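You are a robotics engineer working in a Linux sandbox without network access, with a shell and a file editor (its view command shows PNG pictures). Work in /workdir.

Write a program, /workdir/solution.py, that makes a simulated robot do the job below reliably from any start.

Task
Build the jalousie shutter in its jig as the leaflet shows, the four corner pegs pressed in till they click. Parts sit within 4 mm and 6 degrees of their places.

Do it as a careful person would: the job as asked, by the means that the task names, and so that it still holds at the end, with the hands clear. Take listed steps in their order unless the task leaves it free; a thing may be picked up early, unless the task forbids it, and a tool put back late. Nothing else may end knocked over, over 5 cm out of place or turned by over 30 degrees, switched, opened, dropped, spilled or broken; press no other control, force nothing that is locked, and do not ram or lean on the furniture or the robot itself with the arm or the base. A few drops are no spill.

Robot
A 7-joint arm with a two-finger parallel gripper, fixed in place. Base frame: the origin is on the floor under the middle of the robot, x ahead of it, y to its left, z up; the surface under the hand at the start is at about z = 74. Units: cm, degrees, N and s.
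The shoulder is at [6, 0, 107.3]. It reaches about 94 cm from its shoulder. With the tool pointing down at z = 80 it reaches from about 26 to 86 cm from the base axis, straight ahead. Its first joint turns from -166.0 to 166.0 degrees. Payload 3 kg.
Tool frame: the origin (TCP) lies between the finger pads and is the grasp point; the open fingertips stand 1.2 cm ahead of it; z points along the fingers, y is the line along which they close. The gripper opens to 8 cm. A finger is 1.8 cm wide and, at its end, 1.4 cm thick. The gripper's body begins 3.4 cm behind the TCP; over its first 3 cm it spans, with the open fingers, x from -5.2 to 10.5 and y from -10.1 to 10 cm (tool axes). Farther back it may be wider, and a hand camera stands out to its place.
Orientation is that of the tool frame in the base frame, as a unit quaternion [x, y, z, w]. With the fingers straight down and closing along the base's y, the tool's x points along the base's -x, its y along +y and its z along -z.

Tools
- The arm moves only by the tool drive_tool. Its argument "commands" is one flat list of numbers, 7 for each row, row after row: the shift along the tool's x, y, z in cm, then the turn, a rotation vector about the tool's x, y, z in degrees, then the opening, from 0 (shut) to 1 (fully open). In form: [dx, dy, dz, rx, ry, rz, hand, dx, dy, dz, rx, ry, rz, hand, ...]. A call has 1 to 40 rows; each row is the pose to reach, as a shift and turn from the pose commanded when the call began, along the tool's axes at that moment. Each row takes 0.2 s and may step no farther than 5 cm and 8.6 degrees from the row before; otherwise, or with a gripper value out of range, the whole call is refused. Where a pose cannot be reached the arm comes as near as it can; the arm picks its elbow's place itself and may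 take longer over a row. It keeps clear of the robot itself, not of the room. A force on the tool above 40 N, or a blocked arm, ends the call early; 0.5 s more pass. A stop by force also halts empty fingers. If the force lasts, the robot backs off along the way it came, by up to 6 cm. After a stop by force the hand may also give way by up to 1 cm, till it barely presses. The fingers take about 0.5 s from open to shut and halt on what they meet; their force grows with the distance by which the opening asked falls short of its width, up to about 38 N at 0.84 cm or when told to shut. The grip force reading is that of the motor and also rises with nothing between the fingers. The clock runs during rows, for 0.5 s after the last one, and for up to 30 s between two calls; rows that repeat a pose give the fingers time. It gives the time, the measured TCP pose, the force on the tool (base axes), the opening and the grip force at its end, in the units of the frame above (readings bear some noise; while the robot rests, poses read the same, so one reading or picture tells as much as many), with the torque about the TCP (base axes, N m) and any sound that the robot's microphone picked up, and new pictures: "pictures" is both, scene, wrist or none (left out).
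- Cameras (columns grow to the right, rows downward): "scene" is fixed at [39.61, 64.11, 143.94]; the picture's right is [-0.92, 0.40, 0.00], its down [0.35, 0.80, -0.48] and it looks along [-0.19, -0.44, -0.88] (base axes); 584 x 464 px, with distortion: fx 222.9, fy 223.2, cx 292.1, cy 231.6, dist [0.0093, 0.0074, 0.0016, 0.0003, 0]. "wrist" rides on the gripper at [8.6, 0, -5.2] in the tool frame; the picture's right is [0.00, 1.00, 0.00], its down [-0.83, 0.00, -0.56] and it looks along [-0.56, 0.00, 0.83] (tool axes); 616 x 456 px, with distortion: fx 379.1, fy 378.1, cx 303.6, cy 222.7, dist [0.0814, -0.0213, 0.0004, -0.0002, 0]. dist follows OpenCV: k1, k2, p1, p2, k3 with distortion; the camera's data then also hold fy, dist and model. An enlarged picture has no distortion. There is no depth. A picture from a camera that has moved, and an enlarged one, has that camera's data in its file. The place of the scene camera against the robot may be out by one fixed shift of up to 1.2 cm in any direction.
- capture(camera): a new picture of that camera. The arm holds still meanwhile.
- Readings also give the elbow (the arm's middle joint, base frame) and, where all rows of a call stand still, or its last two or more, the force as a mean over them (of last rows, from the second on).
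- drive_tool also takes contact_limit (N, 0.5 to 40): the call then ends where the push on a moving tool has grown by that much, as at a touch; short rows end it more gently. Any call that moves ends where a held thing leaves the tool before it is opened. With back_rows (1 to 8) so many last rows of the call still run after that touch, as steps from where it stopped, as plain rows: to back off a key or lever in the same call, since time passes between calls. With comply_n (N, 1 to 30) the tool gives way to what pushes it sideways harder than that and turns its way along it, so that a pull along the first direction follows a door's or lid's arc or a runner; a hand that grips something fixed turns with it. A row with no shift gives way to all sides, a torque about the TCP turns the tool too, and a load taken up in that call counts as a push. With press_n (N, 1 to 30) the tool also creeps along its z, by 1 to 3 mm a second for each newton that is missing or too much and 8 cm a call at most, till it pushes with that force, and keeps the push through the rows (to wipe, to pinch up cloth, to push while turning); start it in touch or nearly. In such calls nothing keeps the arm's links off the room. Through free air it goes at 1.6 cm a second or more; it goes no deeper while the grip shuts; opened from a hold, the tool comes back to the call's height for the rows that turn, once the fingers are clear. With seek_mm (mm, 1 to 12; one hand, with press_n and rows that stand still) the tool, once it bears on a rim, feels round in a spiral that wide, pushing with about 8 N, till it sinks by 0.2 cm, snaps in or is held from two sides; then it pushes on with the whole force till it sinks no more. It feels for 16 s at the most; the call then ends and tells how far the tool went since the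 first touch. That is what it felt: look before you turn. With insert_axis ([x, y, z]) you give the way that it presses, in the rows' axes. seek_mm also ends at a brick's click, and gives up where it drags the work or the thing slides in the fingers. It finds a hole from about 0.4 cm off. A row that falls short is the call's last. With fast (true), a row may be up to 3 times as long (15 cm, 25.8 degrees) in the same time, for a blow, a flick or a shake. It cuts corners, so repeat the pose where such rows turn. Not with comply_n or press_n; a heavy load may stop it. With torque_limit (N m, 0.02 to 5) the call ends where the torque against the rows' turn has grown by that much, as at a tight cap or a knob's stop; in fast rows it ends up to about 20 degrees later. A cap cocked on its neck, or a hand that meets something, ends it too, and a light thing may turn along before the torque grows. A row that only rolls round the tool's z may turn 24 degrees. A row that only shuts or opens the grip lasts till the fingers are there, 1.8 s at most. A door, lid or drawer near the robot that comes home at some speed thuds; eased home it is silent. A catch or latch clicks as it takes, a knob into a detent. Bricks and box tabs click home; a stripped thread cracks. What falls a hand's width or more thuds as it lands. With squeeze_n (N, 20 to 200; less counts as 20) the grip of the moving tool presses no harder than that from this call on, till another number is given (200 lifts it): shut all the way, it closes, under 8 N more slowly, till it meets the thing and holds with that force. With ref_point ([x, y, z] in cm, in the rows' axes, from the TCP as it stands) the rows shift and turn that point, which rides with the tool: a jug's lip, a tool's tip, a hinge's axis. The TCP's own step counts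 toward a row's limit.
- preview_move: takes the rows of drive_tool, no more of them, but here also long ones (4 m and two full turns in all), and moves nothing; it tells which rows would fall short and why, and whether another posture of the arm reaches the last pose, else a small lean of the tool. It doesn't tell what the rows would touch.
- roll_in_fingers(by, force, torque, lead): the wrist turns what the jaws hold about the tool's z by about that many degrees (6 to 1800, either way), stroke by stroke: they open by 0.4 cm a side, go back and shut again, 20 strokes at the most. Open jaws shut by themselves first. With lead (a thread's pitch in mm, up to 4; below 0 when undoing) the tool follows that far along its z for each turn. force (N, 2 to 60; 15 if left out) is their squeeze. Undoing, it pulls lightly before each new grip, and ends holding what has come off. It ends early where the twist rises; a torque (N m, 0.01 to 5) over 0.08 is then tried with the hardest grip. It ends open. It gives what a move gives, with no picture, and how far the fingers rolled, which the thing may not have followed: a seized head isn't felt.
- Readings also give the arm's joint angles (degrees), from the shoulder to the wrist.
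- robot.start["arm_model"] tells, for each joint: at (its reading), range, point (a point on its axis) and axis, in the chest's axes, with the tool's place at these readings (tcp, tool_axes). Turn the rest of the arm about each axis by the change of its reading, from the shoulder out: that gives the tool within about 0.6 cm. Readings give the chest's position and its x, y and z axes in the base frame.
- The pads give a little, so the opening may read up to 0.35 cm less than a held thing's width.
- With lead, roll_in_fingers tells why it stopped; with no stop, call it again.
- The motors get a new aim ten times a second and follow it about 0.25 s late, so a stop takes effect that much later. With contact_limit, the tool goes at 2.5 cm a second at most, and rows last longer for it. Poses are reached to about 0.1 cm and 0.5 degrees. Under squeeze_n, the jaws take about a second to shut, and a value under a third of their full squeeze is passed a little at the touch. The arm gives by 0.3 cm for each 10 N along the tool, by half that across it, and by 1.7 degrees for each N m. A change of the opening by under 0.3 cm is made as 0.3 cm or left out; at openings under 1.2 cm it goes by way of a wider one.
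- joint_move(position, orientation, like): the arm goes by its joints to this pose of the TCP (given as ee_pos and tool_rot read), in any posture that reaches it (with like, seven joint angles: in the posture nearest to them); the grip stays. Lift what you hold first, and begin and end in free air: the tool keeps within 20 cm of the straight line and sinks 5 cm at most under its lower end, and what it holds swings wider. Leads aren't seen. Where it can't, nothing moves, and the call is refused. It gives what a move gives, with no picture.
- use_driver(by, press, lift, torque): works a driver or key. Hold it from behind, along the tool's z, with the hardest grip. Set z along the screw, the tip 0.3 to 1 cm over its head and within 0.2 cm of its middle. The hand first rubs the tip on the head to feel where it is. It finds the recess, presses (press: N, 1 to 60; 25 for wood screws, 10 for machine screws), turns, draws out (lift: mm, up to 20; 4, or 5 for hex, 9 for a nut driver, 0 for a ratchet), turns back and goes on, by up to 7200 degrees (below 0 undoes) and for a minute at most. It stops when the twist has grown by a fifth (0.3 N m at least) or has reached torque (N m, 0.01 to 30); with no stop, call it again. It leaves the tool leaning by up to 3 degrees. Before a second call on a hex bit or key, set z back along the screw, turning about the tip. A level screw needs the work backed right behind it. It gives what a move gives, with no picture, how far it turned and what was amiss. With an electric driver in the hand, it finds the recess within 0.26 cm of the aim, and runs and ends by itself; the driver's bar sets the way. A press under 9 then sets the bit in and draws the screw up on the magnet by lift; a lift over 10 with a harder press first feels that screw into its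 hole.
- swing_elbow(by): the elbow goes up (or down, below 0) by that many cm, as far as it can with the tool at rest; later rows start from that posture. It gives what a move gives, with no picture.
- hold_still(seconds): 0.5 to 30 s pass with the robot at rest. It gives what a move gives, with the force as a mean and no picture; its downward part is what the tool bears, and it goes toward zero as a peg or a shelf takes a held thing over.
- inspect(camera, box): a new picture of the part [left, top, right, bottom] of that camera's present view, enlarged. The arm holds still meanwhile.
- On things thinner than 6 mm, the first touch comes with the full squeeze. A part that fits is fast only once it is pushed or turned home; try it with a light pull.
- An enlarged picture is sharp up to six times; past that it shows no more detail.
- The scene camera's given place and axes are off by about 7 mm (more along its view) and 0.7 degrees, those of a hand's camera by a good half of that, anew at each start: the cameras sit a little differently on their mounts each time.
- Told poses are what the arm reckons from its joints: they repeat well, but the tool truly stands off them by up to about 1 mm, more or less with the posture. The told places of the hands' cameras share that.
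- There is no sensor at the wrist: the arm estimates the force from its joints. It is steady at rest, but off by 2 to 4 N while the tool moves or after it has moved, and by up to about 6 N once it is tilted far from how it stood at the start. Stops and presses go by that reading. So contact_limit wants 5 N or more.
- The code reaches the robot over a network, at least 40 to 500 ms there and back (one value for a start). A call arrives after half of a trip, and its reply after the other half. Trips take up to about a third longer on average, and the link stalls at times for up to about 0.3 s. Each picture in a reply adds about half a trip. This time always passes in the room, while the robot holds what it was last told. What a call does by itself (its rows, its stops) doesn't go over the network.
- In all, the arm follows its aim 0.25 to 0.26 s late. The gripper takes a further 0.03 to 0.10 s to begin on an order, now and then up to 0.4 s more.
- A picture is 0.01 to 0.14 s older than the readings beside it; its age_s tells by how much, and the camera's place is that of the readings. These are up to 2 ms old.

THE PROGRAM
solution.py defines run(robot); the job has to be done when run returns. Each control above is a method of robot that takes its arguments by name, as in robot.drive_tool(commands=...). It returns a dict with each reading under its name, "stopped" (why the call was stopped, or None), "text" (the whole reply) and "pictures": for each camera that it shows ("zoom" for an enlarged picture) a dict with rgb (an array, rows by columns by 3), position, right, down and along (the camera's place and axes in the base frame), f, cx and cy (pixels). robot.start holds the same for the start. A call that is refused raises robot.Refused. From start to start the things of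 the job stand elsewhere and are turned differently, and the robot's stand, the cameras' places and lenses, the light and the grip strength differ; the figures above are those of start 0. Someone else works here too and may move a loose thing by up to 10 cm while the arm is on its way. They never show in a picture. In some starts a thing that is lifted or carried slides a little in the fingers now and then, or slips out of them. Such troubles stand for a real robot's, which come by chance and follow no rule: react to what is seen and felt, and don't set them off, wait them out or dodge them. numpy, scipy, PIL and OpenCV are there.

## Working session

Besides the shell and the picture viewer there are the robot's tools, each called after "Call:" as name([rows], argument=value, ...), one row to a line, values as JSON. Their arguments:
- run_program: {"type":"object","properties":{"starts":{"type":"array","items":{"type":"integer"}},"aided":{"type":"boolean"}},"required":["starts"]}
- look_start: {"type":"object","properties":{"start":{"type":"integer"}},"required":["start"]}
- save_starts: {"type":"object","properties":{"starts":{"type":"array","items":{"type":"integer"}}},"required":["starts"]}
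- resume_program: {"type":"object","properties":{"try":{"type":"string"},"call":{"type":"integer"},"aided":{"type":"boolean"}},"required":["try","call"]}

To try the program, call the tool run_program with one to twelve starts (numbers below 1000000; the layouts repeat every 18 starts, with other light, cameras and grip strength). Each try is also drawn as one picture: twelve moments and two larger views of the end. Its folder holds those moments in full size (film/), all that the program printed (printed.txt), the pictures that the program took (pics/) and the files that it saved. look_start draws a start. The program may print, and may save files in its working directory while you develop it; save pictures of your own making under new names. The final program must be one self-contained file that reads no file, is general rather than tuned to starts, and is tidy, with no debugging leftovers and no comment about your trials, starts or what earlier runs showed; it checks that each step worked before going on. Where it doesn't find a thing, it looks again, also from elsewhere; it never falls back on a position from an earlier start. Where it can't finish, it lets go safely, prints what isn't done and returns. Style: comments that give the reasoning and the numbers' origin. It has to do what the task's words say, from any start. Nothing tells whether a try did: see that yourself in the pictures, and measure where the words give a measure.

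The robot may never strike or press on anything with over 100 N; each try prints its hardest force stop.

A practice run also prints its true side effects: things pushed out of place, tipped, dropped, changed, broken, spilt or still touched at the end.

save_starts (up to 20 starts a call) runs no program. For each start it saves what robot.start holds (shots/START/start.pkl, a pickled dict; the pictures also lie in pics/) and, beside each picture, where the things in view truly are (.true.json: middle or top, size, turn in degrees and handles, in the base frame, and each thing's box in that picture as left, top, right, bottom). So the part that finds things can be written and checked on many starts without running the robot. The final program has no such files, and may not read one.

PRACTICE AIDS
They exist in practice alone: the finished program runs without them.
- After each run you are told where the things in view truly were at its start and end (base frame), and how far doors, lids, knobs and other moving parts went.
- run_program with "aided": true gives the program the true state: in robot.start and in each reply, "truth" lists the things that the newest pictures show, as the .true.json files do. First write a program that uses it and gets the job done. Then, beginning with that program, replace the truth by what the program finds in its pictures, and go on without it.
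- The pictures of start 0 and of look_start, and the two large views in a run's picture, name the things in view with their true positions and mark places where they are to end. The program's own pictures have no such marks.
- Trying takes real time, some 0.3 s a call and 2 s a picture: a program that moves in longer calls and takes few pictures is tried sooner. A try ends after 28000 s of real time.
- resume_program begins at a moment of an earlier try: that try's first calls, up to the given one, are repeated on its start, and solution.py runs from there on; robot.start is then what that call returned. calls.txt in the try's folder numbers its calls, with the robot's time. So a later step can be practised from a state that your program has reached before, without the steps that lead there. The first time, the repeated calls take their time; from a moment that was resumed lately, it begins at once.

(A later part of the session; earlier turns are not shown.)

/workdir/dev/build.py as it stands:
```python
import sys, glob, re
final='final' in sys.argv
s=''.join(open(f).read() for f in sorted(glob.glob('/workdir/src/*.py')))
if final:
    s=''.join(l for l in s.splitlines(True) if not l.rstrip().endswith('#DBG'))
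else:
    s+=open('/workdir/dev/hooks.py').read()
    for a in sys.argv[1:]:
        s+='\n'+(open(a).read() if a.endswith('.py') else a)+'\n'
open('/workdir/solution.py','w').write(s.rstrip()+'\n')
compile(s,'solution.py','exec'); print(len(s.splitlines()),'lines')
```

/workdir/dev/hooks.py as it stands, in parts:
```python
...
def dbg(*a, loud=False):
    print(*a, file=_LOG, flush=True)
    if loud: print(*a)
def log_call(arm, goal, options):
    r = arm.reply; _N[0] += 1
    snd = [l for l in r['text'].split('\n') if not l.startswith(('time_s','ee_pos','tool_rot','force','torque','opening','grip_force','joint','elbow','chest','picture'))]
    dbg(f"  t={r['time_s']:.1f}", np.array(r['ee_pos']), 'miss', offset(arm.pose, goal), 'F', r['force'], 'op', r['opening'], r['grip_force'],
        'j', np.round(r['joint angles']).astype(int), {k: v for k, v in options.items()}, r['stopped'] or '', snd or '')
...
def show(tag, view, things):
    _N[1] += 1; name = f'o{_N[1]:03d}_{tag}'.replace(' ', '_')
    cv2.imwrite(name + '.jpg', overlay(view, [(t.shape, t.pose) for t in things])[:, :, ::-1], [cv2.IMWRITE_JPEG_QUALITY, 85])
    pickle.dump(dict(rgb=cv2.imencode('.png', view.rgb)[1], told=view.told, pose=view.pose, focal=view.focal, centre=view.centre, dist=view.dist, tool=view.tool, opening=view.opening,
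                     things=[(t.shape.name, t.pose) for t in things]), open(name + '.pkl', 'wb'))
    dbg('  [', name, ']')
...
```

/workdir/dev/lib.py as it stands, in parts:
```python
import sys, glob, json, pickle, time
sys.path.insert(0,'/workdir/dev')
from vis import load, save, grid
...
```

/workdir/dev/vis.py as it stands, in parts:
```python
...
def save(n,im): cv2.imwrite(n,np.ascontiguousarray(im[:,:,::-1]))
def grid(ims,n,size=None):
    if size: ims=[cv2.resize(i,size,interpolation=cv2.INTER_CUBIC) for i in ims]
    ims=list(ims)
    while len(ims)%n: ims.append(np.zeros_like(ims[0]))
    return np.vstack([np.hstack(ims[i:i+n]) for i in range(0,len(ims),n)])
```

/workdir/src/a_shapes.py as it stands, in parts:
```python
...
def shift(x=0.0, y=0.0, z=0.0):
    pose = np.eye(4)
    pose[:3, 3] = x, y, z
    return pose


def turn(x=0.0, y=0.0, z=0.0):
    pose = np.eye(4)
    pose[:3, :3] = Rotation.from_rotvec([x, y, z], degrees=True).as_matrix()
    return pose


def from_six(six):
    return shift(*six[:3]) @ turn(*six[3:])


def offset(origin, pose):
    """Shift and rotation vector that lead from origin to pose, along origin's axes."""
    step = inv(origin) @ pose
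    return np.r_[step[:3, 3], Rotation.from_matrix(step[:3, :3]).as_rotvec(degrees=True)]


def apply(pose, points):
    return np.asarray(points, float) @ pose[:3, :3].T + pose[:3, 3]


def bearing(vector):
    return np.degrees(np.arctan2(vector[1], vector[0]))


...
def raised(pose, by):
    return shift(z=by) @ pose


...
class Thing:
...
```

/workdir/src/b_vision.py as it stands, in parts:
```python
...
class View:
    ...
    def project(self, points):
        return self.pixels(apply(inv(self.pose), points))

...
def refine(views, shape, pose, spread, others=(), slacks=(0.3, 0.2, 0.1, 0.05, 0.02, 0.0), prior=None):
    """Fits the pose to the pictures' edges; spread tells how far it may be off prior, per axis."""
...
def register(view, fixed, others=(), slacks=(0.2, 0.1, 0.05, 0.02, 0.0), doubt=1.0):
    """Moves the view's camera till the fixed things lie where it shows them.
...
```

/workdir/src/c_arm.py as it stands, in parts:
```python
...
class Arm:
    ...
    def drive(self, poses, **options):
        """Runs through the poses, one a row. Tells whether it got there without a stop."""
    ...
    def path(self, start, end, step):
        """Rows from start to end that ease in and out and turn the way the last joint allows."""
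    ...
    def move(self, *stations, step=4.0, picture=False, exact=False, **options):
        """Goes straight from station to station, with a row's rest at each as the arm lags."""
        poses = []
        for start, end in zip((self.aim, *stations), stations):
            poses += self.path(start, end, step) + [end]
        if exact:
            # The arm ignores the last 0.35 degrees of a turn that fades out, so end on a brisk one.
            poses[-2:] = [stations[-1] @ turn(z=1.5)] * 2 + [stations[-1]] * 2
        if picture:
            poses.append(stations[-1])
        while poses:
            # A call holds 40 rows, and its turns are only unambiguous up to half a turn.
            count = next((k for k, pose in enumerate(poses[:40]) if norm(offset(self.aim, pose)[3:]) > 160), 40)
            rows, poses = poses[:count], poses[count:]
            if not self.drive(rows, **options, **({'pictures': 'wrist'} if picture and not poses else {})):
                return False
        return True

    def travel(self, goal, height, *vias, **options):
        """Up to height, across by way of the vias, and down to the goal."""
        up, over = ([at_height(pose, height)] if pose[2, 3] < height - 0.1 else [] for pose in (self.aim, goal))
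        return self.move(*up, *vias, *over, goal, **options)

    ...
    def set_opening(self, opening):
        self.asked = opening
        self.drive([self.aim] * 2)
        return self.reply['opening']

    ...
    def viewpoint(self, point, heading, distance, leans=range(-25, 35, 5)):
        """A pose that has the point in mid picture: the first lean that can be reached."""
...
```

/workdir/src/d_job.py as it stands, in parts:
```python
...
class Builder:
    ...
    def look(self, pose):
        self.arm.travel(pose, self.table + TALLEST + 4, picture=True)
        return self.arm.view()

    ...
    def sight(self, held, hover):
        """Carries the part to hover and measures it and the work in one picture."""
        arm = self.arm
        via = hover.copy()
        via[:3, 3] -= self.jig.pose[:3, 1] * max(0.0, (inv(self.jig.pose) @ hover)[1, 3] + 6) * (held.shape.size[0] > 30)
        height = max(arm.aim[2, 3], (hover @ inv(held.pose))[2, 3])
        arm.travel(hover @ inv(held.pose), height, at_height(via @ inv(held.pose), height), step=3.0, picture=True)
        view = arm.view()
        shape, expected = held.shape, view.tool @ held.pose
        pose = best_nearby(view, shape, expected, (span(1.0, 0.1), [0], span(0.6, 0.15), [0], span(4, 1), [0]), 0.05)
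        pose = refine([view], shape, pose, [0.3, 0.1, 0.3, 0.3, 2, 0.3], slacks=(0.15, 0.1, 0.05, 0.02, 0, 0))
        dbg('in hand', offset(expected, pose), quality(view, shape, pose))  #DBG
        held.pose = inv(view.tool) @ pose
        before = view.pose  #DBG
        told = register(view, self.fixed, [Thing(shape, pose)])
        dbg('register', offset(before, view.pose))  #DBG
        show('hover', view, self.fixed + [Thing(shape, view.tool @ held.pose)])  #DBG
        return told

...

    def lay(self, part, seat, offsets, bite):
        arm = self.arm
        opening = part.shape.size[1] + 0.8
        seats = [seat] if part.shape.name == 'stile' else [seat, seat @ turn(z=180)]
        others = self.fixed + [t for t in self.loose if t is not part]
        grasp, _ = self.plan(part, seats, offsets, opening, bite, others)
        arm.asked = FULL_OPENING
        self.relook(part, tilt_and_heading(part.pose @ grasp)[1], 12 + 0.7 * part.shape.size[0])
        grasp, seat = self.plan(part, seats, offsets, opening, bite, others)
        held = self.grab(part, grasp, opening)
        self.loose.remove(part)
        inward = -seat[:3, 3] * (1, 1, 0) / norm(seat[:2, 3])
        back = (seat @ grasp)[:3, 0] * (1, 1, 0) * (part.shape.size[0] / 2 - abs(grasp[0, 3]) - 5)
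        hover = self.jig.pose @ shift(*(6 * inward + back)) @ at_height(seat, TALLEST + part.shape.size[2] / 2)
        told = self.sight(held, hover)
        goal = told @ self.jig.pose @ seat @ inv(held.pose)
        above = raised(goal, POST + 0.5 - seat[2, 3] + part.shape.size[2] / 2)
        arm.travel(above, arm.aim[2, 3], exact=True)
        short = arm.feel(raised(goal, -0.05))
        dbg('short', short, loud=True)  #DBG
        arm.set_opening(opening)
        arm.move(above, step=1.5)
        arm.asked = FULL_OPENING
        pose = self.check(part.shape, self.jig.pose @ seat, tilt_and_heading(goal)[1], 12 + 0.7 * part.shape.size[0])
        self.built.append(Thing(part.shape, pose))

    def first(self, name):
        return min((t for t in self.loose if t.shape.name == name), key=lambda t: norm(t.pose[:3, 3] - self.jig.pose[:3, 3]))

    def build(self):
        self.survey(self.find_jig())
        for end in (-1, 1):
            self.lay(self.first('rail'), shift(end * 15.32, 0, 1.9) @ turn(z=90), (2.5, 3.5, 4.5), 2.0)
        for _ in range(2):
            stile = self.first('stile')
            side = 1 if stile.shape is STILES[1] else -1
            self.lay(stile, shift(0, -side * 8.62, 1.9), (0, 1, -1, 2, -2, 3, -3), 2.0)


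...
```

```bash
cd /workdir; cat > dev/g.py <<'E'
import sys,glob; sys.path.insert(0,'/workdir/dev')
from vis import *
# usage: g.py RUN cols width ids...
d=glob.glob(f'/workdir/runs/{sys.argv[1]}_*')[0]; n=int(sys.argv[2]); w=int(sys.argv[3]); ims=[]
for a in sys.argv[4:]:
    fs=sorted(glob.glob(f'{d}/o{int(a):03d}_*.jpg')) if a.isdigit() else sorted(glob.glob(f'{d}/{a}'))
    for f in fs:
        im=cv2.resize(cv2.imread(f)[:,:,::-1],(w,w*456//616),interpolation=cv2.INTER_AREA)
        cv2.putText(im,f.split('/')[-1],(4,14),0,0.45,(255,255,0),1); ims.append(im)
save('/workdir/v/a.png',grid(ims,n))
E
cut -c1-200 runs/009_start0/log.txt | sed -n 1,75p; python3 dev/g.py 009 3 616 11 12 13 14 15 16
```

```text
  t=3.5 [ 39.42  53.32 102.06] miss [ 0.    0.08  0.02 -0.01 -0.04 -0.14] F [1.1, 2.0, 0.3] op 8.01 0.1 j [61 30 -6 82  7 89 10] {'pictures': 'wrist'}  ['mean force: [1.21, 1.26, 0.02]']
  t=7.1 [ 61.31  33.49 107.82] miss [-0.06  0.03  0.01  0.21  0.12  0.13] F [1.4, 0.7, 0.0] op 8.01 0.0 j [ 40  40 -15  58   6 108  -8] {'pictures': 'wrist'}  ['mean force: [1.14, 0.4, 0.53]']
  t=11.3 [24.82 39.15 91.94] miss [-0.08 -0.03 -0.   -0.1  -0.22  0.05] F [0.8, 0.3, -0.5] op 8.01 0.2 j [ 50  -7  12 160 -28   9  43] {'pictures': 'wrist'}  ['mean force: [0.15, 0.28, -0.01]']
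  t=14.1 [38.26 52.56 98.7 ] miss [-0.03  0.04  0.01 -0.13  0.09  0.21] F [1.6, 1.3, -1.3] op 8.01 0.1 j [ 57  17   2 109  -1  54  44] {'pictures': 'wrist'}  ['mean force: [1.39, 1.21, -0.74]']
  t=19.2 [38.33 52.64 98.71] miss [ 0.    0.06  0.02 -0.02 -0.25 -0.17] F [-0.3, 0.2, -0.4] op 8.01 0.0 j [ 45  17  15 109  -6  54 -53] {'pictures': 'wrist'}  ['mean force: [-0.34, 0.11, -0.25]']
  t=24.2 [38.25 52.61 98.67] miss [ 0.02  0.02 -0.02  0.07  0.15 -0.05] F [0.9, 2.4, 0.1] op 8.01 0.1 j [  35   18   26  109  -10   55 -150] {'pictures': 'wrist'}  ['mean force: [0.91, 1.77, 0.12]']
  t=27.8 [ 21.68  77.05 109.78] miss [-0.02  0.01  0.02 -0.18  0.16 -0.08] F [0.5, 0.2, 0.5] op 8.01 0.1 j [  63   36   26   73  -35   58 -128] {'pictures': 'wrist'}  ['mean force: [0.0, 0.52, 0.12]']
calib [-0.19  0.05 -0.24  0.23  0.2   0.03 -0.01 -0.15  0.25  0.08 -0.01  0.04] 
 [[-0.39  0.63 -0.98  0.3   0.77 -0.16]
 [ 1.02 -0.17 -0.61 -0.18  0.95 -0.04]
 [-2.05 -2.51 -0.23 -0.69 -0.09  0.28]
 [-0.04  0.49  0.1   0.99  0.11 -0.02]
 [ 0.52  1.47  0.76  0.67 -0.34 -0.09]
 [-0.2   0.49  0.06 -0.02 -0.36 -0.42]
 [ 0.61 -1.13  0.81 -0.87 -0.83  0.49]]
  [ o001_cal ]
  [ o002_cal ]
  [ o003_cal ]
  [ o004_cal ]
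  [ o005_cal ]
  [ o006_cal ]
  [ o007_cal ]
mount [-0.19  0.05 -0.24  0.23  0.2   0.03] jig [ 40.99  55.35  74.94 -44.88]
rack [(0.98, [32.9, 12.0, -1.0, 94.1]), (0.87, [30.5, 11.9, -1.0, 94.1])]
rail [(0.99, [33.6, -7.8, 0.9, 169.4]), (0.96, [26.7, -16.5, 0.8, -176.7])]
stile [(1.0, [-29.9, -3.5, 0.9, 88.5]), (0.96, [-21.3, -4.6, 0.9, 84.0]), (0.62, [-29.9, -5.0, 0.9, 88.5])]
rough [ 1.09 32.91  0.52  0.51]
rough [28.89  3.92  0.86  0.54]
cover strip [(1.0, [-30.0, -3.3, -0.5, 88.6]), (1.0, [-20.6, -4.2, -0.5, 84.0]), (1.0, [-30.0, -5.5, -0.5, 89.0]), (0.99, [-44.2, -3.6, -0.5, 91.8]), (0.9, [-35.7, -6.3, -0.5, 91.3])]
block [(0.97, [-6.3, -20.9, -1.0, -179.9]), (0.68, [-10.3, -20.9, -1.0, 180.0])]
  [ o008_survey ]
  [ o009_survey ]
  [ o010_survey ]
rack [72.81 40.64 74.   49.17] [32.92 12.03 -0.97 94.06]
rail [ 59.32  26.07  75.82 124.5 ] [ 33.65  -7.81   0.88 169.38]
rail [ 48.26  24.81  75.73 138.46] [  26.7   -16.5     0.81 -176.65]
stile [17.32 73.95 75.87 43.65] [-29.9   -3.53   0.95  88.54]
stile [22.63 67.17 75.87 39.11] [-21.35  -4.58   0.95  83.99]
cover strip [ 7.15 83.98 74.42 46.9 ] [-44.19  -3.6   -0.5   91.78]
cover strip [11.26 76.11 74.39 46.41] [-35.72  -6.27  -0.52  91.29]
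block [ 21.79  44.93  73.92 135.17] [  -6.25  -20.93   -0.99 -179.95]
plan rail [   0.      2.5     0.      0.3  -110.79   25.72]
  t=37.6 [47.22 25.72 93.03] miss [ 0.02 -0.01  0.   -0.2  -0.1  -0.28] F [-0.5, 0.8, -0.5] op 8.01 0.0 j [ 31   2   6 141 -41  39 -69] {'pictures': 'wrist'}  ['mean force: [-0.52, 0.58, -0.8]']
relook rail [0.11 0.05 0.1  0.   0.01 0.18] 0.9486832980505138
  [ o011_relook ]
plan rail [   0.      2.5     0.      0.3  -110.87   25.72]
  t=40.5 [50.04 23.16 79.39] miss [-0.03 -0.01 -0.04 -0.07  0.15 -0.12] F [-0.4, 1.1, -0.5] op 4.2 0.1 j [  21   23    6  137   -6   20 -107] {}  
  t=42.9 [50.05 23.2  76.92] miss [-0.01  0.03 -0.01 -0.07  0.15 -0.12] F [-0.1, 0.5, 0.5] op 4.2 0.0 j [  21   27    5  136   -7   18 -106] {'contact_limit': 8.0}  
  t=44.3 [50.05 23.2  76.93] miss [-0.01  0.02 -0.   -0.05  0.11 -0.08] F [0.9, 1.2, 0.3] op 3.39 38.2 j [  21   27    5  136   -7   18 -106] {}  ['mean force: [-0.16, 0.95, 1.21]']
grab -0.014961063269079707 3.39
  t=46.9 [49.97 23.17 85.15] miss [ 0.03 -0.05  0.01 -0.11  0.05 -0.12] F [-0.8, 1.1, -1.4] op 3.39 38.1 j [  19   14    9  138   -4   28 -108] {}  
  t=52.1 [30.78 58.35 84.98] miss [-0.06 -0.03 -0.15 -0.13 -0.03  0.42] F [1.6, 1.0, -1.2] op 3.39 37.7 j [ 66  32   1 108  -1  40  22] {'pictures': 'wrist'}  ['mean force: [1.71, 0.85, -1.42]']
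in hand [ 0.06  0.05  0.08 -0.01 -0.22 -0.05] 1.0
register [-0.03  0.03  0.06 -0.02 -0.03 -0.01]
  [ o012_hover ]
  t=54.9 [28.23 64.26 82.51] miss [-0.07 -0.02 -0.08 -0.15 -0.15 -0.14] F [0.4, 0.2, -1.3] op 3.39 37.7 j [71 41  0 96  0 43 26] {}  
  t=57.4 [28.36 64.31 80.46] miss [ 0.03  0.03  2.62 -0.02 -0.47 -0.14] F [0.9, -1.8, 5.8] op 3.39 38.5 j [70 44  1 95  0 42 26] {'contact_limit': 8.0} stopped in row 9: the force on the tool changed 
short 2.6221749203286113
  t=58.8 [28.23 64.25 80.44] miss [-0.13 -0.05 -0.02  0.19  0.45  0.  ] F [-0.2, 0.4, 0.1] op 4.17 0.1 j [70 43  1 95  0 41 26] {}  ['mean force: [0.08, 0.48, 0.49]']
  t=60.2 [28.21 64.28 82.57] miss [-0.07 -0.05 -0.02 -0.28  0.16 -0.14] F [-0.2, -0.4, 0.4] op 4.17 0.0 j [71 41  0 96 -1 43 26] {}  
  t=62.6 [29.91 65.97 94.17] miss [-0.12 -0.03 -0.07 -0.05  0.17  0.35] F [0.4, 0.9, 0.7] op 7.98 0.1 j [66 49  4 61  4 88 22] {'pictures': 'wrist'}  ['mean force: [0.25, 0.37, 1.21]']
check rail [-0.04  0.01  0.47  0.05 -0.63 -0.28] 0.336102802692498
  [ o013_check ]
plan rail [   0.      2.5     0.      0.3  -100.83   -0.99]
  t=67.3 [58.54 27.15 93.1 ] miss [-0.02 -0.03 -0.03 -0.17 -0.11  0.02] F [0.1, -0.7, 0.1] op 7.98 0.0 j [ 38  18  -6 118 -32  48 -70] {'pictures': 'wrist'}  ['mean force: [0.66, -0.42, -0.22]']
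relook rail [0.07 0.07 0.02 0.   0.01 0.1 ] 0.9617692030835673
  [ o014_relook ]
plan rail [   0.      2.5     0.      0.3  -100.87   -0.99]
  t=70.2 [60.68 24.05 79.47] miss [ 0.    0.04  0.03 -0.21 -0.14 -0.04] F [1.0, 3.1, 0.7] op 4.17 0.0 j [ 19  34   5 116  -5  30 -97] {}  
  t=72.6 [60.66 24.08 76.92] miss [ 0.04  0.04 -0.02 -0.21 -0.14 -0.04] F [0.0, -0.2, 1.0] op 4.17 0.1 j [ 20  37   3 115  -5  28 -98] {'contact_limit': 8.0}  
  t=74.0 [60.64 24.08 76.92] miss [ 0.04  0.01 -0.01 -0.15 -0.1  -0.03] F [1.1, -1.3, 0.8] op 3.39 38.1 j [ 20  37   4 115  -4  28 -98] {}  ['mean force: [0.1, -0.54, 1.21]']
grab -0.019164279454832643 3.39
  t=76.6 [60.7  24.03 85.15] miss [-0.03  0.05  0.01 -0.15  0.22 -0.04] F [1.1, 0.6, -1.7] op 3.39 38.0 j [ 18  27   5 117  -4  36 -98] {}  
  t=81.0 [44.06 45.14 85.18] miss [-0.05  0.06  0.05 -0.03  0.01 -0.09] F [0.2, 0.4, -1.7] op 3.39 37.8 j [ 54  26  -4 119   3  36   3] {'pictures': 'wrist'}  ['mean force: [0.28, 1.05, -1.84]']
in hand [ 0.02  0.05  0.1  -0.02 -0.41  0.  ] 1.0
```

View /workdir/v/a.png

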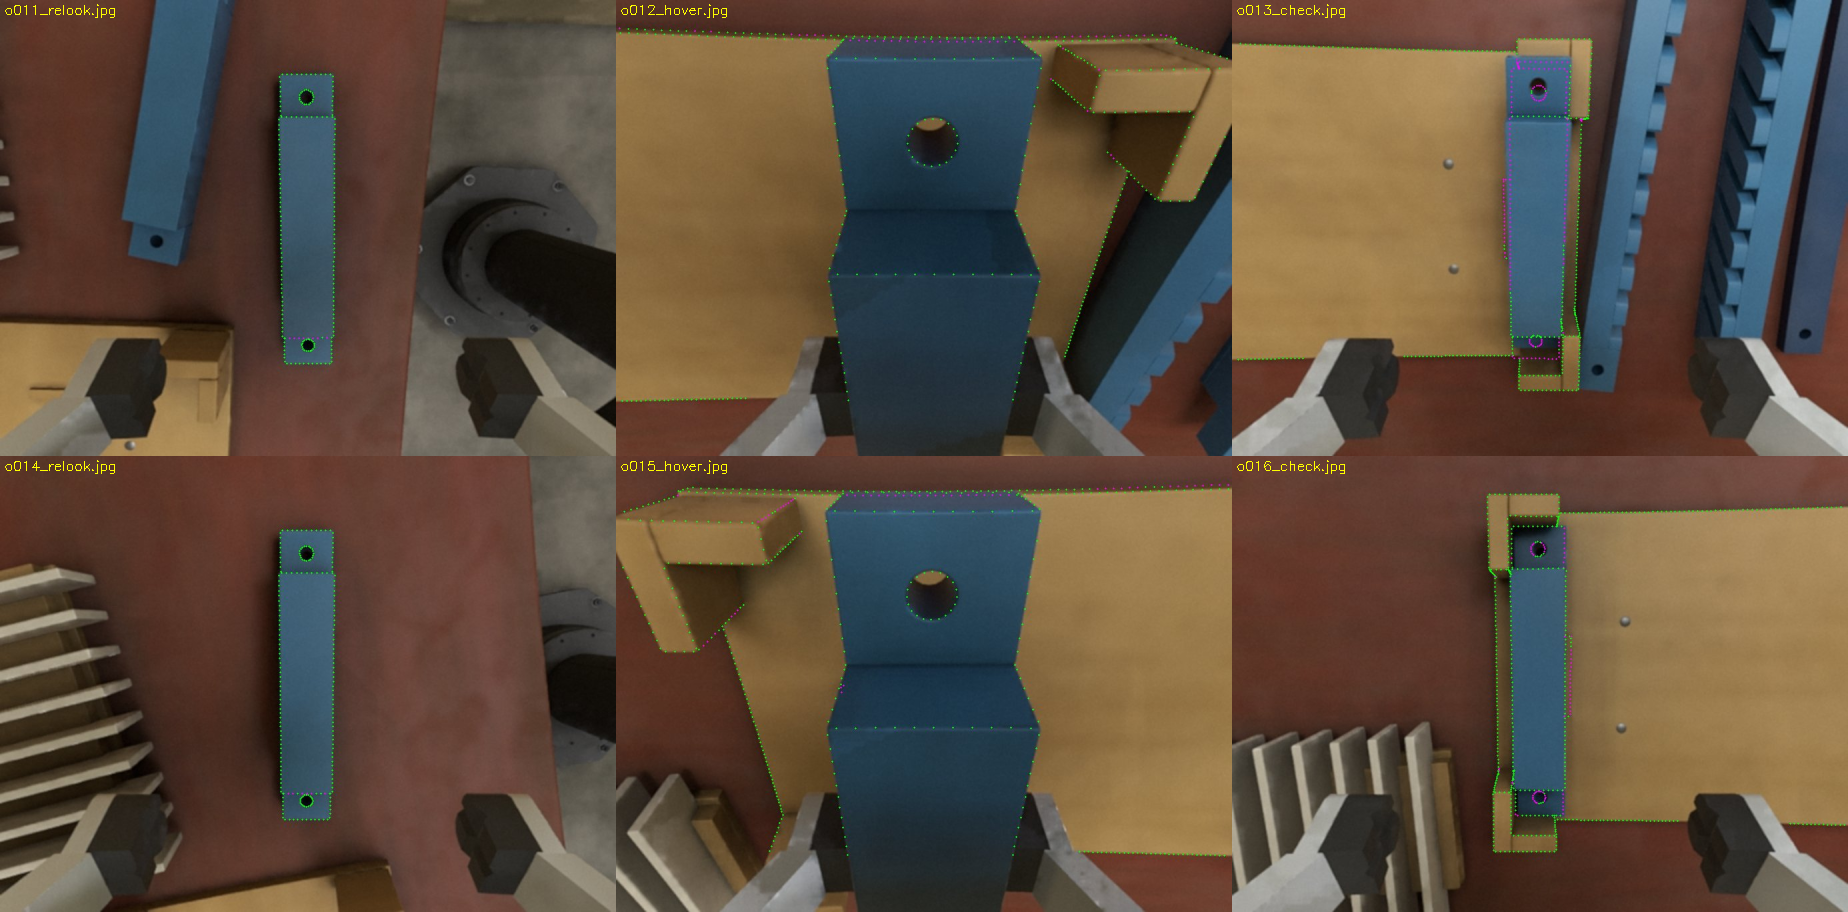

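```bash
cd /workdir; python3 - <<'E'
p='/workdir/src/d_job.py'; s=open(p).read()
s=s.replace("def lay(self, part, seat, offsets, bite):","def lay(self, part, seat, offsets, bite, entry, ledge):")
a=s.index("        goal = told @ self.jig.pose @ seat @ inv(held.pose)"); b=s.index("        arm.set_opening(opening)\n        arm.move(above")
s=s[:a]+'''        far, inner = -np.sign(grasp[0, 0]), np.sign(inward @ seat[:3, 1])

        def stage(lengthwise, outward, far_end, near_end):
            pitch = np.degrees((near_end - far_end) / part.shape.size[0])
            pose = seat @ shift(far * lengthwise, -inner * outward, (far_end + near_end) / 2) @ turn(y=far * pitch)
            return told @ self.jig.pose @ pose @ inv(held.pose)

        wall, inside, low = 0.14, entry - 0.3, ledge + 0.12
        goal, above = stage(0, 0, 0, 0), stage(-0.4, -0.4, entry + 0.5, entry + 1.3)
        arm.travel(above, arm.aim[2, 3], exact=True)
        stages = [stage(-0.4, -0.4, inside, inside + 0.8), stage(wall, -0.4, inside, inside + 0.8), stage(wall, -0.4, inside, inside),
                  stage(0, -0.4, low, low), stage(0, wall, low, low), stage(0, wall, max(ledge - 0.25, 0.1), max(ledge - 0.25, 0.1)),
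                  stage(0, 0, 0.1, 0.1), stage(0, 0, -0.05, -0.05)]
        for pose in stages:
            count = int(norm(pose[:3, 3] - arm.aim[:3, 3]) / 0.45) + 1
            step = offset(arm.aim, pose) / count
            arm.drive([arm.aim @ from_six(step * min(k + 1, count)) for k in range(count + 2)], contact_limit=20)
            dbg('   torque', arm.reply['torque'])  #DBG
        view = arm.view()
        register(view, self.fixed, [Thing(part.shape, view.tool @ held.pose)])
        pose = refine([view], part.shape, view.tool @ held.pose, [0.3, 0.1, 0.3, 0.3, 2, 0.3], self.fixed)
        dbg('down', offset(self.jig.pose @ seat, pose), loud=True)  #DBG
        show('down', view, self.fixed + [Thing(part.shape, pose)])  #DBG
'''+s[b:]
s=s.replace("arm.move(above, step=1.5)","arm.move(raised(goal, 3), step=1.5)")
s=s.replace("(2.5, 3.5, 4.5), 2.0)","(2.5, 3.5, 4.5), 2.0, 4.2, 0.3)").replace("3, -3), 2.0)","3, -3), 2.0, 2.3, 1.9)")
s=s.replace("step=3.0, picture=True)\n        view = arm.view()","step=3.0, picture=True, exact=True)\n        view = arm.view()\n        arm.aim = arm.aim @ from_six(0.6 * offset(arm.aim, view.tool))")
s=s.replace("        self.built.append(Thing(part.shape, pose))\n","        self.built.append(Thing(part.shape, pose))\n        if len(self.built) in (2, 4):  #DBG\n            zoom_corners(self)  #DBG\n")
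open(p,'w').write(s)
p='/workdir/src/c_arm.py'; s=open(p).read()
s=s.replace("[stations[-1] @ turn(z=1.5)] * 2","[raised(stations[-1], 0.3) @ turn(z=1.5)] * 2")
s=s.replace("poses[-2:] = ","poses[-1:] = ")
s=s.replace("# The arm ignores the last 0.35 degrees of a turn that fades out, so end on a brisk one.","# The arm drops the last 0.7 mm and 0.35 degrees of a move that fades out, so end briskly.")
open(p,'w').write(s)
E
cat >> dev/hooks.py <<'E'
def zoom_at(b,point,half):
    v=b.arm.view(); uv=v.project(np.array([point]))[0][0]; h=half*v.focal[0]/apply(inv(v.pose),point)[2]
    b.arm.robot.inspect(camera='wrist',box=[float(x) for x in (uv[0]-h,uv[1]-h*.74,uv[0]+h,uv[1]+h*.74)])
def zoom_corners(b):
    for sx,sy in ((1,-1),(1,1)):
        pt=apply(b.jig.pose,(sx*16,sy*9,2))
        b.look(b.arm.viewpoint(pt,bearing(b.jig.pose[:3,0])+90,20,range(-34,0,2)))
        zoom_at(b,pt,4)
E
sed -i "s/startswith(('time_s'/startswith(('mean force','time_s'/" dev/hooks.py
python3 dev/build.py
```

```text
984 lines
```

Call:
run_program(starts=[0])

```text
start 0: the program ran to its end; ended at 221 s after 92 calls; force stops 1, the hardest at 40 N; side effects: none; picture: runs/010_start0/film.png
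truly, at the start (base frame, cm): short blue rail middle [48.1, 24.7, 75.9], turned 48.0 degrees; slotted blue stile middle [22.6, 67.0, 75.9], turned 39.0 degrees; dark blue cover strip middle [11.3, 76.0, 74.5], turned 46.0 degrees; short blue rail middle [59.2, 26.0, 75.9], turned 34.0 degrees; slotted blue stile middle [17.3, 73.8, 75.9], turned 44.0 degrees; dark blue cover strip middle [7.2, 83.8, 74.5], turned 47.0 degrees; white slat middle [65.4, 46.8, 76.7], turned -41.0 degrees; white slat middle [67.3, 45.2, 76.7], turned -41.0 degrees; white slat middle [69.1, 43.7, 76.7], turned -41.0 degrees; white slat middle [70.9, 42.1, 76.7], turned -41.0 degrees; white slat middle [72.7, 40.5, 76.7], turned -41.0 degrees; white slat middle [74.5, 39.0, 76.7], turned -41.0 degrees; white slat middle [76.3, 37.4, 76.7], turned -41.0 degrees; white slat middle [78.1, 35.8, 76.7], turned -41.0 degrees; white slat middle [80.0, 34.2, 76.7], turned -41.0 degrees; corner peg middle [17.5, 49.0, 77.3], turned -45.0 degrees
truly, at the end (base frame, cm): short blue rail middle [30.2, 66.0, 76.8], turned -45.0 degrees; slotted blue stile middle [35.3, 49.5, 78.3], turned -45.0 degrees; dark blue cover strip middle [11.3, 76.0, 74.5], turned 46.0 degrees; short blue rail middle [51.8, 44.4, 76.8], turned -45.0 degrees; slotted blue stile middle [12.8, 70.4, 75.9], turned 43.0 degrees; dark blue cover strip middle [7.2, 83.8, 74.5], turned 47.0 degrees; white slat middle [65.4, 46.8, 76.7], turned -41.0 degrees; white slat middle [67.3, 45.2, 76.7], turned -41.0 degrees; white slat middle [69.1, 43.7, 76.7], turned -41.0 degrees; white slat middle [70.9, 42.1, 76.7], turned -41.0 degrees; white slat middle [72.7, 40.5, 76.7], turned -41.0 degrees; white slat middle [74.5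, 39.0, 76.7], turned -41.0 degrees; corner peg middle [17.5, 49.0, 77.3], turned -45.0 degrees; corner peg middle [20.3, 46.2, 77.3], turned -45.0 degrees; corner peg middle [23.2, 43.4, 77.3], turned -45.0 degrees; corner peg middle [26.0, 40.6, 77.3], turned -45.0 degrees
mount [-0.19  0.06 -0.26  0.24  0.2  -0.01] jig [ 41.    55.35  74.96 -44.85]
down [-0.01 -0.   -0.   -0.09 -0.29 -0.12]
check rail [-0.02  0.01 -0.07 -0.1  -0.12 -0.03] 0.9608826434822593
down [-0.03 -0.01  0.04 -0.28 -0.46  0.22]
check rail [-0.05  0.04 -0.06 -0.07  0.02  0.4 ] 0.9635398751007095
down [ 0.13  0.32  1.79  0.29 -0.06 -0.18]
check stile [ 0.11 -0.12  0.15  0.03  0.02 -0.01] 0.38421873865478384
down [ 0.06  0.1  -0.15 -0.26  0.28  0.15]
check stile [ 0.14 -0.01  0.23 -0.   -0.    0.03] 0.10560940836570698
```

```bash
cd /workdir; cut -c1-200 runs/010_start0/log.txt | sed 's/ j \[[^]]*\]//' | awk '/^plan rail/{c++} c>=4' | grep -v '^  \[' | head -110; ls runs/010_start0/ runs/010_start0/pics | grep -v -e pkl -e json | tr '\n' ' '
```

```text
plan rail [   0.      2.5     0.      0.3  -100.89   -1.03]
  t=82.6 [60.76 24.14 79.41] miss [-0.    0.14 -0.05  0.3  -0.13  0.33] F [0.9, 0.8, 1.2] op 4.17 0.2 {}  
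  t=85.0 [60.68 24.07 76.93] miss [-0.01  0.03 -0.03  0.05  0.13  0.07] F [0.2, 0.6, -0.6] op 4.17 0.1 {'contact_limit': 8.0}  
  t=86.5 [60.67 24.06 76.92] miss [-0.01  0.01 -0.03  0.04  0.09  0.05] F [0.4, -0.1, -1.9] op 3.39 37.7 {}  
grab -0.026213522830481537 3.39
  t=89.1 [60.66 24.04 85.15] miss [-0.03  0.   -0.01  0.05  0.13 -0.08] F [-0.1, 1.0, -0.6] op 3.39 38.1 {}  
  t=94.0 [44.05 45.22 85.12] miss [-0.01 -0.02 -0.03 -0.04  0.02  0.14] F [0.6, 0.9, -0.6] op 3.39 37.6 {'pictures': 'wrist'}  
in hand [ 0.03  0.04  0.   -0.04  0.38 -0.02] 0.966841563388569
register [-0.05  0.04  0.03 -0.01  0.01  0.05]
  t=96.7 [49.48 42.77 83.14] miss [ 0.01 -0.03  0.   -0.17  0.15 -0.13] F [0.5, 0.9, -0.9] op 3.39 38.0 {}  
  t=98.3 [49.51 42.79 82.35] miss [ 0.05 -0.02  0.01 -0.17  0.15 -0.13] F [0.0, -0.8, -1.6] op 3.39 37.8 {'contact_limit': 20}  
   torque [0.11, 0.03, 0.04]
  t=99.9 [49.89 43.13 82.36] miss [ 0.02  0.01  0.02 -0.17  0.15 -0.13] F [-0.2, 0.1, -1.8] op 3.39 38.5 {'contact_limit': 20}  
   torque [-0.11, -0.1, -0.04]
  t=101.5 [49.83 43.06 81.87] miss [-0.03  0.01  0.03  0.23 -0.12 -0.07] F [-1.1, 0.4, -0.3] op 3.39 38.2 {'contact_limit': 20}  
   torque [-0.03, 0.03, -0.04]
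  t=104.3 [49.78 43.04 78.39] miss [ 0.05 -0.01  0.03  0.23 -0.12 -0.17] F [1.4, 1.2, -0.7] op 3.39 37.9 {'contact_limit': 20}  
   torque [-0.2, 0.16, -0.02]
  t=105.8 [50.14 42.67 78.37] miss [ 0.05 -0.04  0.01  0.23 -0.12 -0.17] F [-0.8, 1.3, -0.7] op 3.39 38.6 {'contact_limit': 20}  
   torque [-0.04, 0.09, -0.16]
  t=107.3 [50.06 42.63 78.02] miss [-0.04 -0.06 -0.02  0.04  0.05 -0.02] F [-2.3, 2.0, -1.7] op 3.39 38.3 {'contact_limit': 20}  
   torque [0.08, -0.03, -0.14]
  t=108.7 [50.11 42.72 77.99] miss [ 0.06  0.05 -0.05 -0.07  0.01  0.19] F [-0.4, 0.3, -2.1] op 3.39 37.7 {'contact_limit': 20}  
   torque [-0.04, -0.04, -0.05]
  t=110.1 [50.06 42.69 77.91] miss [ 0.    0.03  0.02 -0.22  0.07  0.19] F [-0.6, 1.2, -0.8] op 3.39 37.7 {'contact_limit': 20}  
   torque [-0.17, -0.02, -0.02]
down [-0.03 -0.01  0.04 -0.28 -0.46  0.22]
  t=112.1 [50.06 42.69 77.91] miss [ 0.    0.02  0.01 -0.   -0.01  0.13] F [-0.2, 0.5, -0.5] op 4.17 0.0 {}  
  t=113.7 [50.   42.69 80.97] miss [-0.04 -0.01  0.03 -0.22  0.07  0.19] F [0.1, 0.0, -1.8] op 4.17 0.2 {}  
  t=116.6 [52.79 45.46 94.14] miss [-0.04  0.01 -0.05 -0.02 -0.    0.21] F [1.3, 0.4, 0.2] op 7.98 0.0 {'pictures': 'wrist'}  
check rail [-0.05  0.04 -0.06 -0.07  0.02  0.4 ] 0.9635398751007095
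  t=118.7 [48.9  40.59 87.83] miss [ 0.02  0.01  0.01  0.03  0.   -0.  ] F [0.4, -1.7, -0.2] op 7.98 0.2 {'pictures': 'wrist'}  
  t=121.6 [58.82 50.47 88.6 ] miss [-0.01  0.07  0.    0.03 -0.16  0.13] F [0.5, -0.1, 0.4] op 7.98 0.1 {'pictures': 'wrist'}  
plan stile [ 180.      0.      0.      0.3  -143.03  -75.58]
  t=128.6 [ 26.23  65.74 101.56] miss [-0.07 -0.01  0.01 -0.04 -0.23 -0.05] F [0.1, 1.1, 0.2] op 7.98 0.1 {}  
  t=130.6 [ 22.76  67.32 102.87] miss [ 0.01  0.01  0.    0.29 -0.18 -0.17] F [-0.6, 0.7, 0.3] op 7.98 0.1 {'pictures': 'wrist'}  
relook stile [-0.02  0.    0.01 -0.   -0.01  0.03] 0.9905211130872972
plan stile [ 180.      0.      0.      0.3  -143.05  -75.58]
  t=133.9 [22.55 67.19 79.48] miss [ 0.    0.04 -0.03 -0.26  0.04 -0.03] F [1.1, 0.1, 0.6] op 3.57 0.0 {}  
  t=136.3 [22.58 67.19 76.99] miss [-0.02  0.02 -0.02 -0.26  0.04 -0.03] F [-1.0, 0.8, 0.5] op 3.57 0.1 {'contact_limit': 8.0}  
  t=137.8 [22.57 67.19 76.99] miss [-0.01  0.02 -0.01 -0.18  0.03 -0.02] F [0.0, 0.6, -0.3] op 2.76 38.4 {}  
grab -0.019732458205170757 2.76
  t=140.3 [22.56 67.2  85.15] miss [-0.01  0.04 -0.01  0.11  0.05 -0.03] F [0.1, 0.6, -1.6] op 2.76 37.6 {}  
  t=145.8 [47.66 45.09 85.23] miss [ 0.04  0.06  0.07 -0.22 -0.12  0.29] F [0.5, 0.0, -1.0] op 2.76 37.8 {'pictures': 'wrist'}  
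in hand [ 0.1  -0.04  0.07  0.01  0.19 -0.01] 1.0
register [-0.04  0.01  0.02 -0.08  0.04 -0.02]
  t=149.2 [35.35 49.29 81.15] miss [ 0.03 -0.07  0.09  0.16 -0.02 -0.15] F [-1.1, 1.2, 0.2] op 2.76 37.8 {}  
  t=150.8 [35.37 49.36 80.83] miss [ 0.05 -0.    0.58 -0.07 -0.29 -0.3 ] F [-3.1, -3.6, 10.1] op 2.76 38.0 {'contact_limit': 20}  
   torque [0.06, -0.41, -0.21]
  t=152.4 [35.25 49.64 80.79] miss [-0.2   0.12  0.53 -0.64 -0.18 -0.41] F [-1.0, -6.8, 22.3] op 2.76 37.6 {'contact_limit': 20}  
   torque [-0.15, -0.26, -0.26]
  t=153.9 [35.31 49.74 80.75] miss [-0.14  0.23  0.89 -0.44 -0.12 -0.15] F [0.1, 1.5, -0.6] op 2.8 37.9 {'contact_limit': 20} stopped in row 4: the force on the tool pa
   torque [-0.04, -0.04, 0.02]
  t=155.4 [35.29 49.73 80.69] miss [ 0.01  0.22  0.81 -0.97  0.1  -0.15] F [0.6, -0.3, 1.9] op 2.76 38.1 {'contact_limit': 20} stopped in row 4: the force on the tool c
   torque [0.13, 0.3, -0.06]
  t=157.2 [35.1  49.54 80.66] miss [ 0.01  0.49  0.77 -0.97  0.1  -0.3 ] F [5.7, 4.7, 13.5] op 2.76 38.3 {'contact_limit': 20}  ['stops so far: 1, the hardest at 40 N']
   torque [-0.12, -0.23, -0.22]
  t=159.0 [35.05 49.5  80.64] miss [ 0.02  0.43  1.12 -1.23  0.08 -0.2 ] F [-1.1, -1.7, 1.0] op 2.8 38.3 {'contact_limit': 20} stopped in row 5: the force on the tool c
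   torque [0.11, 0.04, 0.06]
  t=160.9 [35.08 49.43 79.61] miss [-0.04  0.25  1.65 -0.44  0.49 -0.26] F [0.1, -1.3, 1.7] op 2.76 38.0 {'contact_limit': 20} stopped in row 6: the force on the tool c
   torque [0.07, 0.2, 0.2]
  t=162.5 [35.13 49.48 79.62] miss [-0.05  0.32  1.81 -0.31  0.19 -0.05] F [1.7, 0.0, -0.6] op 2.76 38.4 {'contact_limit': 20} stopped in row 4: the force on the tool c
   torque [-0.02, -0.03, 0.11]
down [ 0.13  0.32  1.79  0.29 -0.06 -0.18]
  t=164.4 [35.08 49.4  79.62] miss [-0.02 -0.09 -0.    0.31 -0.75  0.  ] F [0.9, -0.8, 1.0] op 3.6 1.3 {}  ['stops so far: 1, the hardest at 40 N']
  t=165.8 [34.84 49.33 80.81] miss [ 0.05 -0.   -0.05  0.22 -0.02 -0.04] F [1.1, -0.1, -0.6] op 3.57 0.1 {}  ['stops so far: 1, the hardest at 40 N']
  t=169.0 [ 35.11  49.06 103.79] miss [-0.01  0.01 -0.04 -0.02  0.15 -0.01] F [-0.5, 0.5, -0.1] op 8.01 0.1 {'pictures': 'wrist'}  ['stops so far: 1, the hardest at 40 
check stile [ 0.11 -0.12  0.15  0.03  0.02 -0.01] 0.38421873865478384
plan stile [ 180.      0.      0.      0.3  -142.35  -78.91]
  t=174.0 [ 17.46  74.04 103.02] miss [-0.04 -0.06  0.14 -0.32  0.25  0.13] F [0.7, 1.1, 0.8] op 8.01 0.1 {'pictures': 'wrist'}  ['stops so far: 1, the hardest a
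relook stile [ 0.01  0.    0.03 -0.   -0.01  0.02] 1.0
plan stile [ 180.      0.      0.      0.3  -142.37  -78.91]
  t=177.3 [17.2  73.99 79.53] miss [ 0.03  0.08  0.   -0.23 -0.33  0.24] F [1.2, -0.2, 0.3] op 3.6 0.0 {}  ['stops so far: 1, the hardest at 40 N']
  t=179.0 [17.2  74.07 79.1 ] miss [-0.04  0.15  2.07 -0.23 -0.33  0.24] F [-1.4, 1.2, 1.6] op 3.6 0.5 {'contact_limit': 8.0} stopped in row 4: the force on the 
  t=180.3 [17.25 74.05 79.1 ] miss [-0.02 -0.05  0.    0.   -0.   -0.  ] F [-1.8, 0.7, 1.0] op 0.0 29.2 {}  ['stops so far: 1, the hardest at 40 N']
grab 2.072749234453445 0.0
  t=182.5 [17.3  73.91 85.15] miss [ 0.01 -0.04 -0.01  0.02  0.27 -0.27] F [0.7, -0.1, -1.7] op 0.0 29.1 {}  ['stops so far: 1, the hardest at 40 N']
  t=189.2 [51.3  48.62 85.25] miss [-0.05 -0.11  0.09  0.34  0.02 -0.17] F [0.0, 0.4, 1.3] op 0.0 29.1 {'pictures': 'wrist'}  ['stops so far: 1, the hardest at 40 N']
in hand [ 0.1   0.    0.59 -0.   -4.07 -0.01] 0.06666666666666667
register [-0.01  0.02 -0.04 -0.07 -0.07 -0.04]
  t=192.7 [46.95 60.9  80.56] miss [ 0.03 -0.05  0.05  0.31  0.2  -0.09] F [-0.3, 0.1, 0.4] op 0.0 29.2 {}  ['stops so far: 1, the hardest at 40 N']
  t=194.3 [46.98 60.88 79.75] miss [-0.   -0.04  0.04 -0.33 -0.15 -0.08] F [-0.3, 0.9, -1.3] op 0.0 29.5 {'contact_limit': 20}  ['stops so far: 1, the hardest at 40 N']
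   torque [0.01, 0.0, 0.07]
  t=195.9 [46.61 61.25 79.66] miss [-0.02 -0.04 -0.04 -0.33 -0.15 -0.08] F [1.1, -0.8, 0.6] op 0.0 29.4 {'contact_limit': 20}  ['stops so far: 1, the hardest at 40 N']
   torque [0.3, 0.06, -0.01]
  t=197.3 [46.62 61.28 79.35] miss [ 0.01 -0.01  0.04  0.23 -0.12 -0.09] F [0.9, 1.6, 1.6] op 0.0 29.6 {'contact_limit': 20}  ['stops so far: 1, the hardest at 40 N']
   torque [-0.21, -0.09, 0.01]
  t=198.7 [46.71 61.24 79.35] miss [ 0.06  0.03  0.02  0.23 -0.12 -0.09] F [0.3, 0.4, 1.3] op 0.0 29.1 {'contact_limit': 20}  ['stops so far: 1, the hardest at 40 N']
   torque [-0.08, -0.05, -0.06]
  t=200.3 [47.09 61.54 79.24] miss [-0.01 -0.03 -0.09 -0.19  0.05 -0.08] F [0.7, -0.1, -0.3] op 0.0 29.3 {'contact_limit': 20}  ['stops so far: 1, the hardest at 40 N']
   torque [0.08, 0.14, 0.07]
  t=201.7 [47.09 61.54 78.97] miss [-0.   -0.03  0.01 -0.19  0.05 -0.08] F [-0.5, -0.1, -1.1] op 0.0 29.4 {'contact_limit': 20}  ['stops so far: 1, the hardest at 40 N'
   torque [0.07, -0.11, 0.07]
  t=203.7 [47.06 61.45 77.36] miss [-0.05  0.02 -0.04 -0.19  0.05 -0.08] F [0.2, 1.2, -0.2] op 0.0 29.5 {'contact_limit': 20}  ['stops so far: 1, the hardest at 40 N']
   torque [-0.14, 0.02, 0.01]
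  t=205.2 [47.04 61.47 77.27] miss [-0.01  0.02  0.01  0.18  0.03  0.27] F [0.2, 0.1, 1.0] op 0.0 29.5 {'contact_limit': 20}  ['stops so far: 1, the hardest at 40 N']
   torque [0.2, 0.05, -0.08]
down [ 0.06  0.1  -0.15 -0.26  0.28  0.15]
  t=207.1 [47.04 61.47 77.28] miss [-0.01  0.01  0.02  0.13  0.02  0.19] F [0.1, 0.1, 1.0] op 3.6 0.1 {}  ['stops so far: 1, the hardest at 40 N']
  t=208.7 [47.06 61.44 80.25] miss [-0.05  0.01 -0.05  0.18  0.03  0.27] F [-0.7, 0.4, -0.3] op 3.6 0.0 {}  ['stops so far: 1, the hardest at 40 N']
  t=211.9 [ 47.2   61.28 103.9 ] miss [-0.   -0.04  0.06  0.04  0.26 -0.04] F [1.0, -0.9, 0.5] op 7.98 0.1 {'pictures': 'wrist'}  ['stops so far: 1, the hardest at 40 N
check stile [ 0.14 -0.01  0.23 -0.   -0.    0.03] 0.10560940836570698
  t=217.0 [48.9  40.51 87.85] miss [-0.04  0.06 -0.    0.1   0.06  0.13] F [0.2, 2.2, 0.1] op 7.98 0.0 {'pictures': 'wrist'}  ['stops so far: 1, the hardest at 40 N']
  t=219.9 [58.75 50.54 88.57] miss [-0.   -0.03 -0.03 -0.07 -0.21  0.01] F [1.2, -0.8, -0.6] op 7.98 0.1 {'pictures': 'wrist'}  ['stops so far: 1, the hardest at 40 N']
runs/010_start0/: calls.txt film film.png log.txt o001_cal.jpg o002_cal.jpg o003_cal.jpg o004_cal.jpg o005_cal.jpg o006_cal.jpg o007_cal.jpg o008_survey.jpg o009_survey.jpg o010_survey.jpg o011_relook.jpg o012_hover.jpg o013_down.jpg o014_check.jpg o015_relook.jpg o016_hover.jpg o017_down.jpg o018_check.jpg o019_relook.jpg o020_hover.jpg o021_down.jpg o022_check.jpg o023_relook.jpg o024_hover.jpg o025_down.jpg o026_check.jpg pics printed.txt solution.py  runs/010_start0/pics: 000_scene.png 000_wrist.png 001_wrist.png 002_wrist.png 004_wrist.png 005_wrist.png 007_wrist.png 009_wrist.png 010_wrist.png 012_wrist.png 019_wrist.png 032_wrist.png 036_wrist.png 037_wrist.png 044_wrist.png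 057_wrist.png 061_wrist.png 062_wrist.png 064_zoom.png 065_wrist.png 066_zoom.png 069_wrist.png 075_wrist.png 088_wrist.png 091_wrist.png 092_wrist.png 098_wrist.png 110_wrist.png 113_wrist.png 115_wrist.png 116_zoom.png 117_wrist.png 118_zoom.png 
```

```bash
cd /workdir; python3 dev/g.py 010 3 616 20 21 22 23 24 'pics/*zoom.png'
```

```text
(no output)
```

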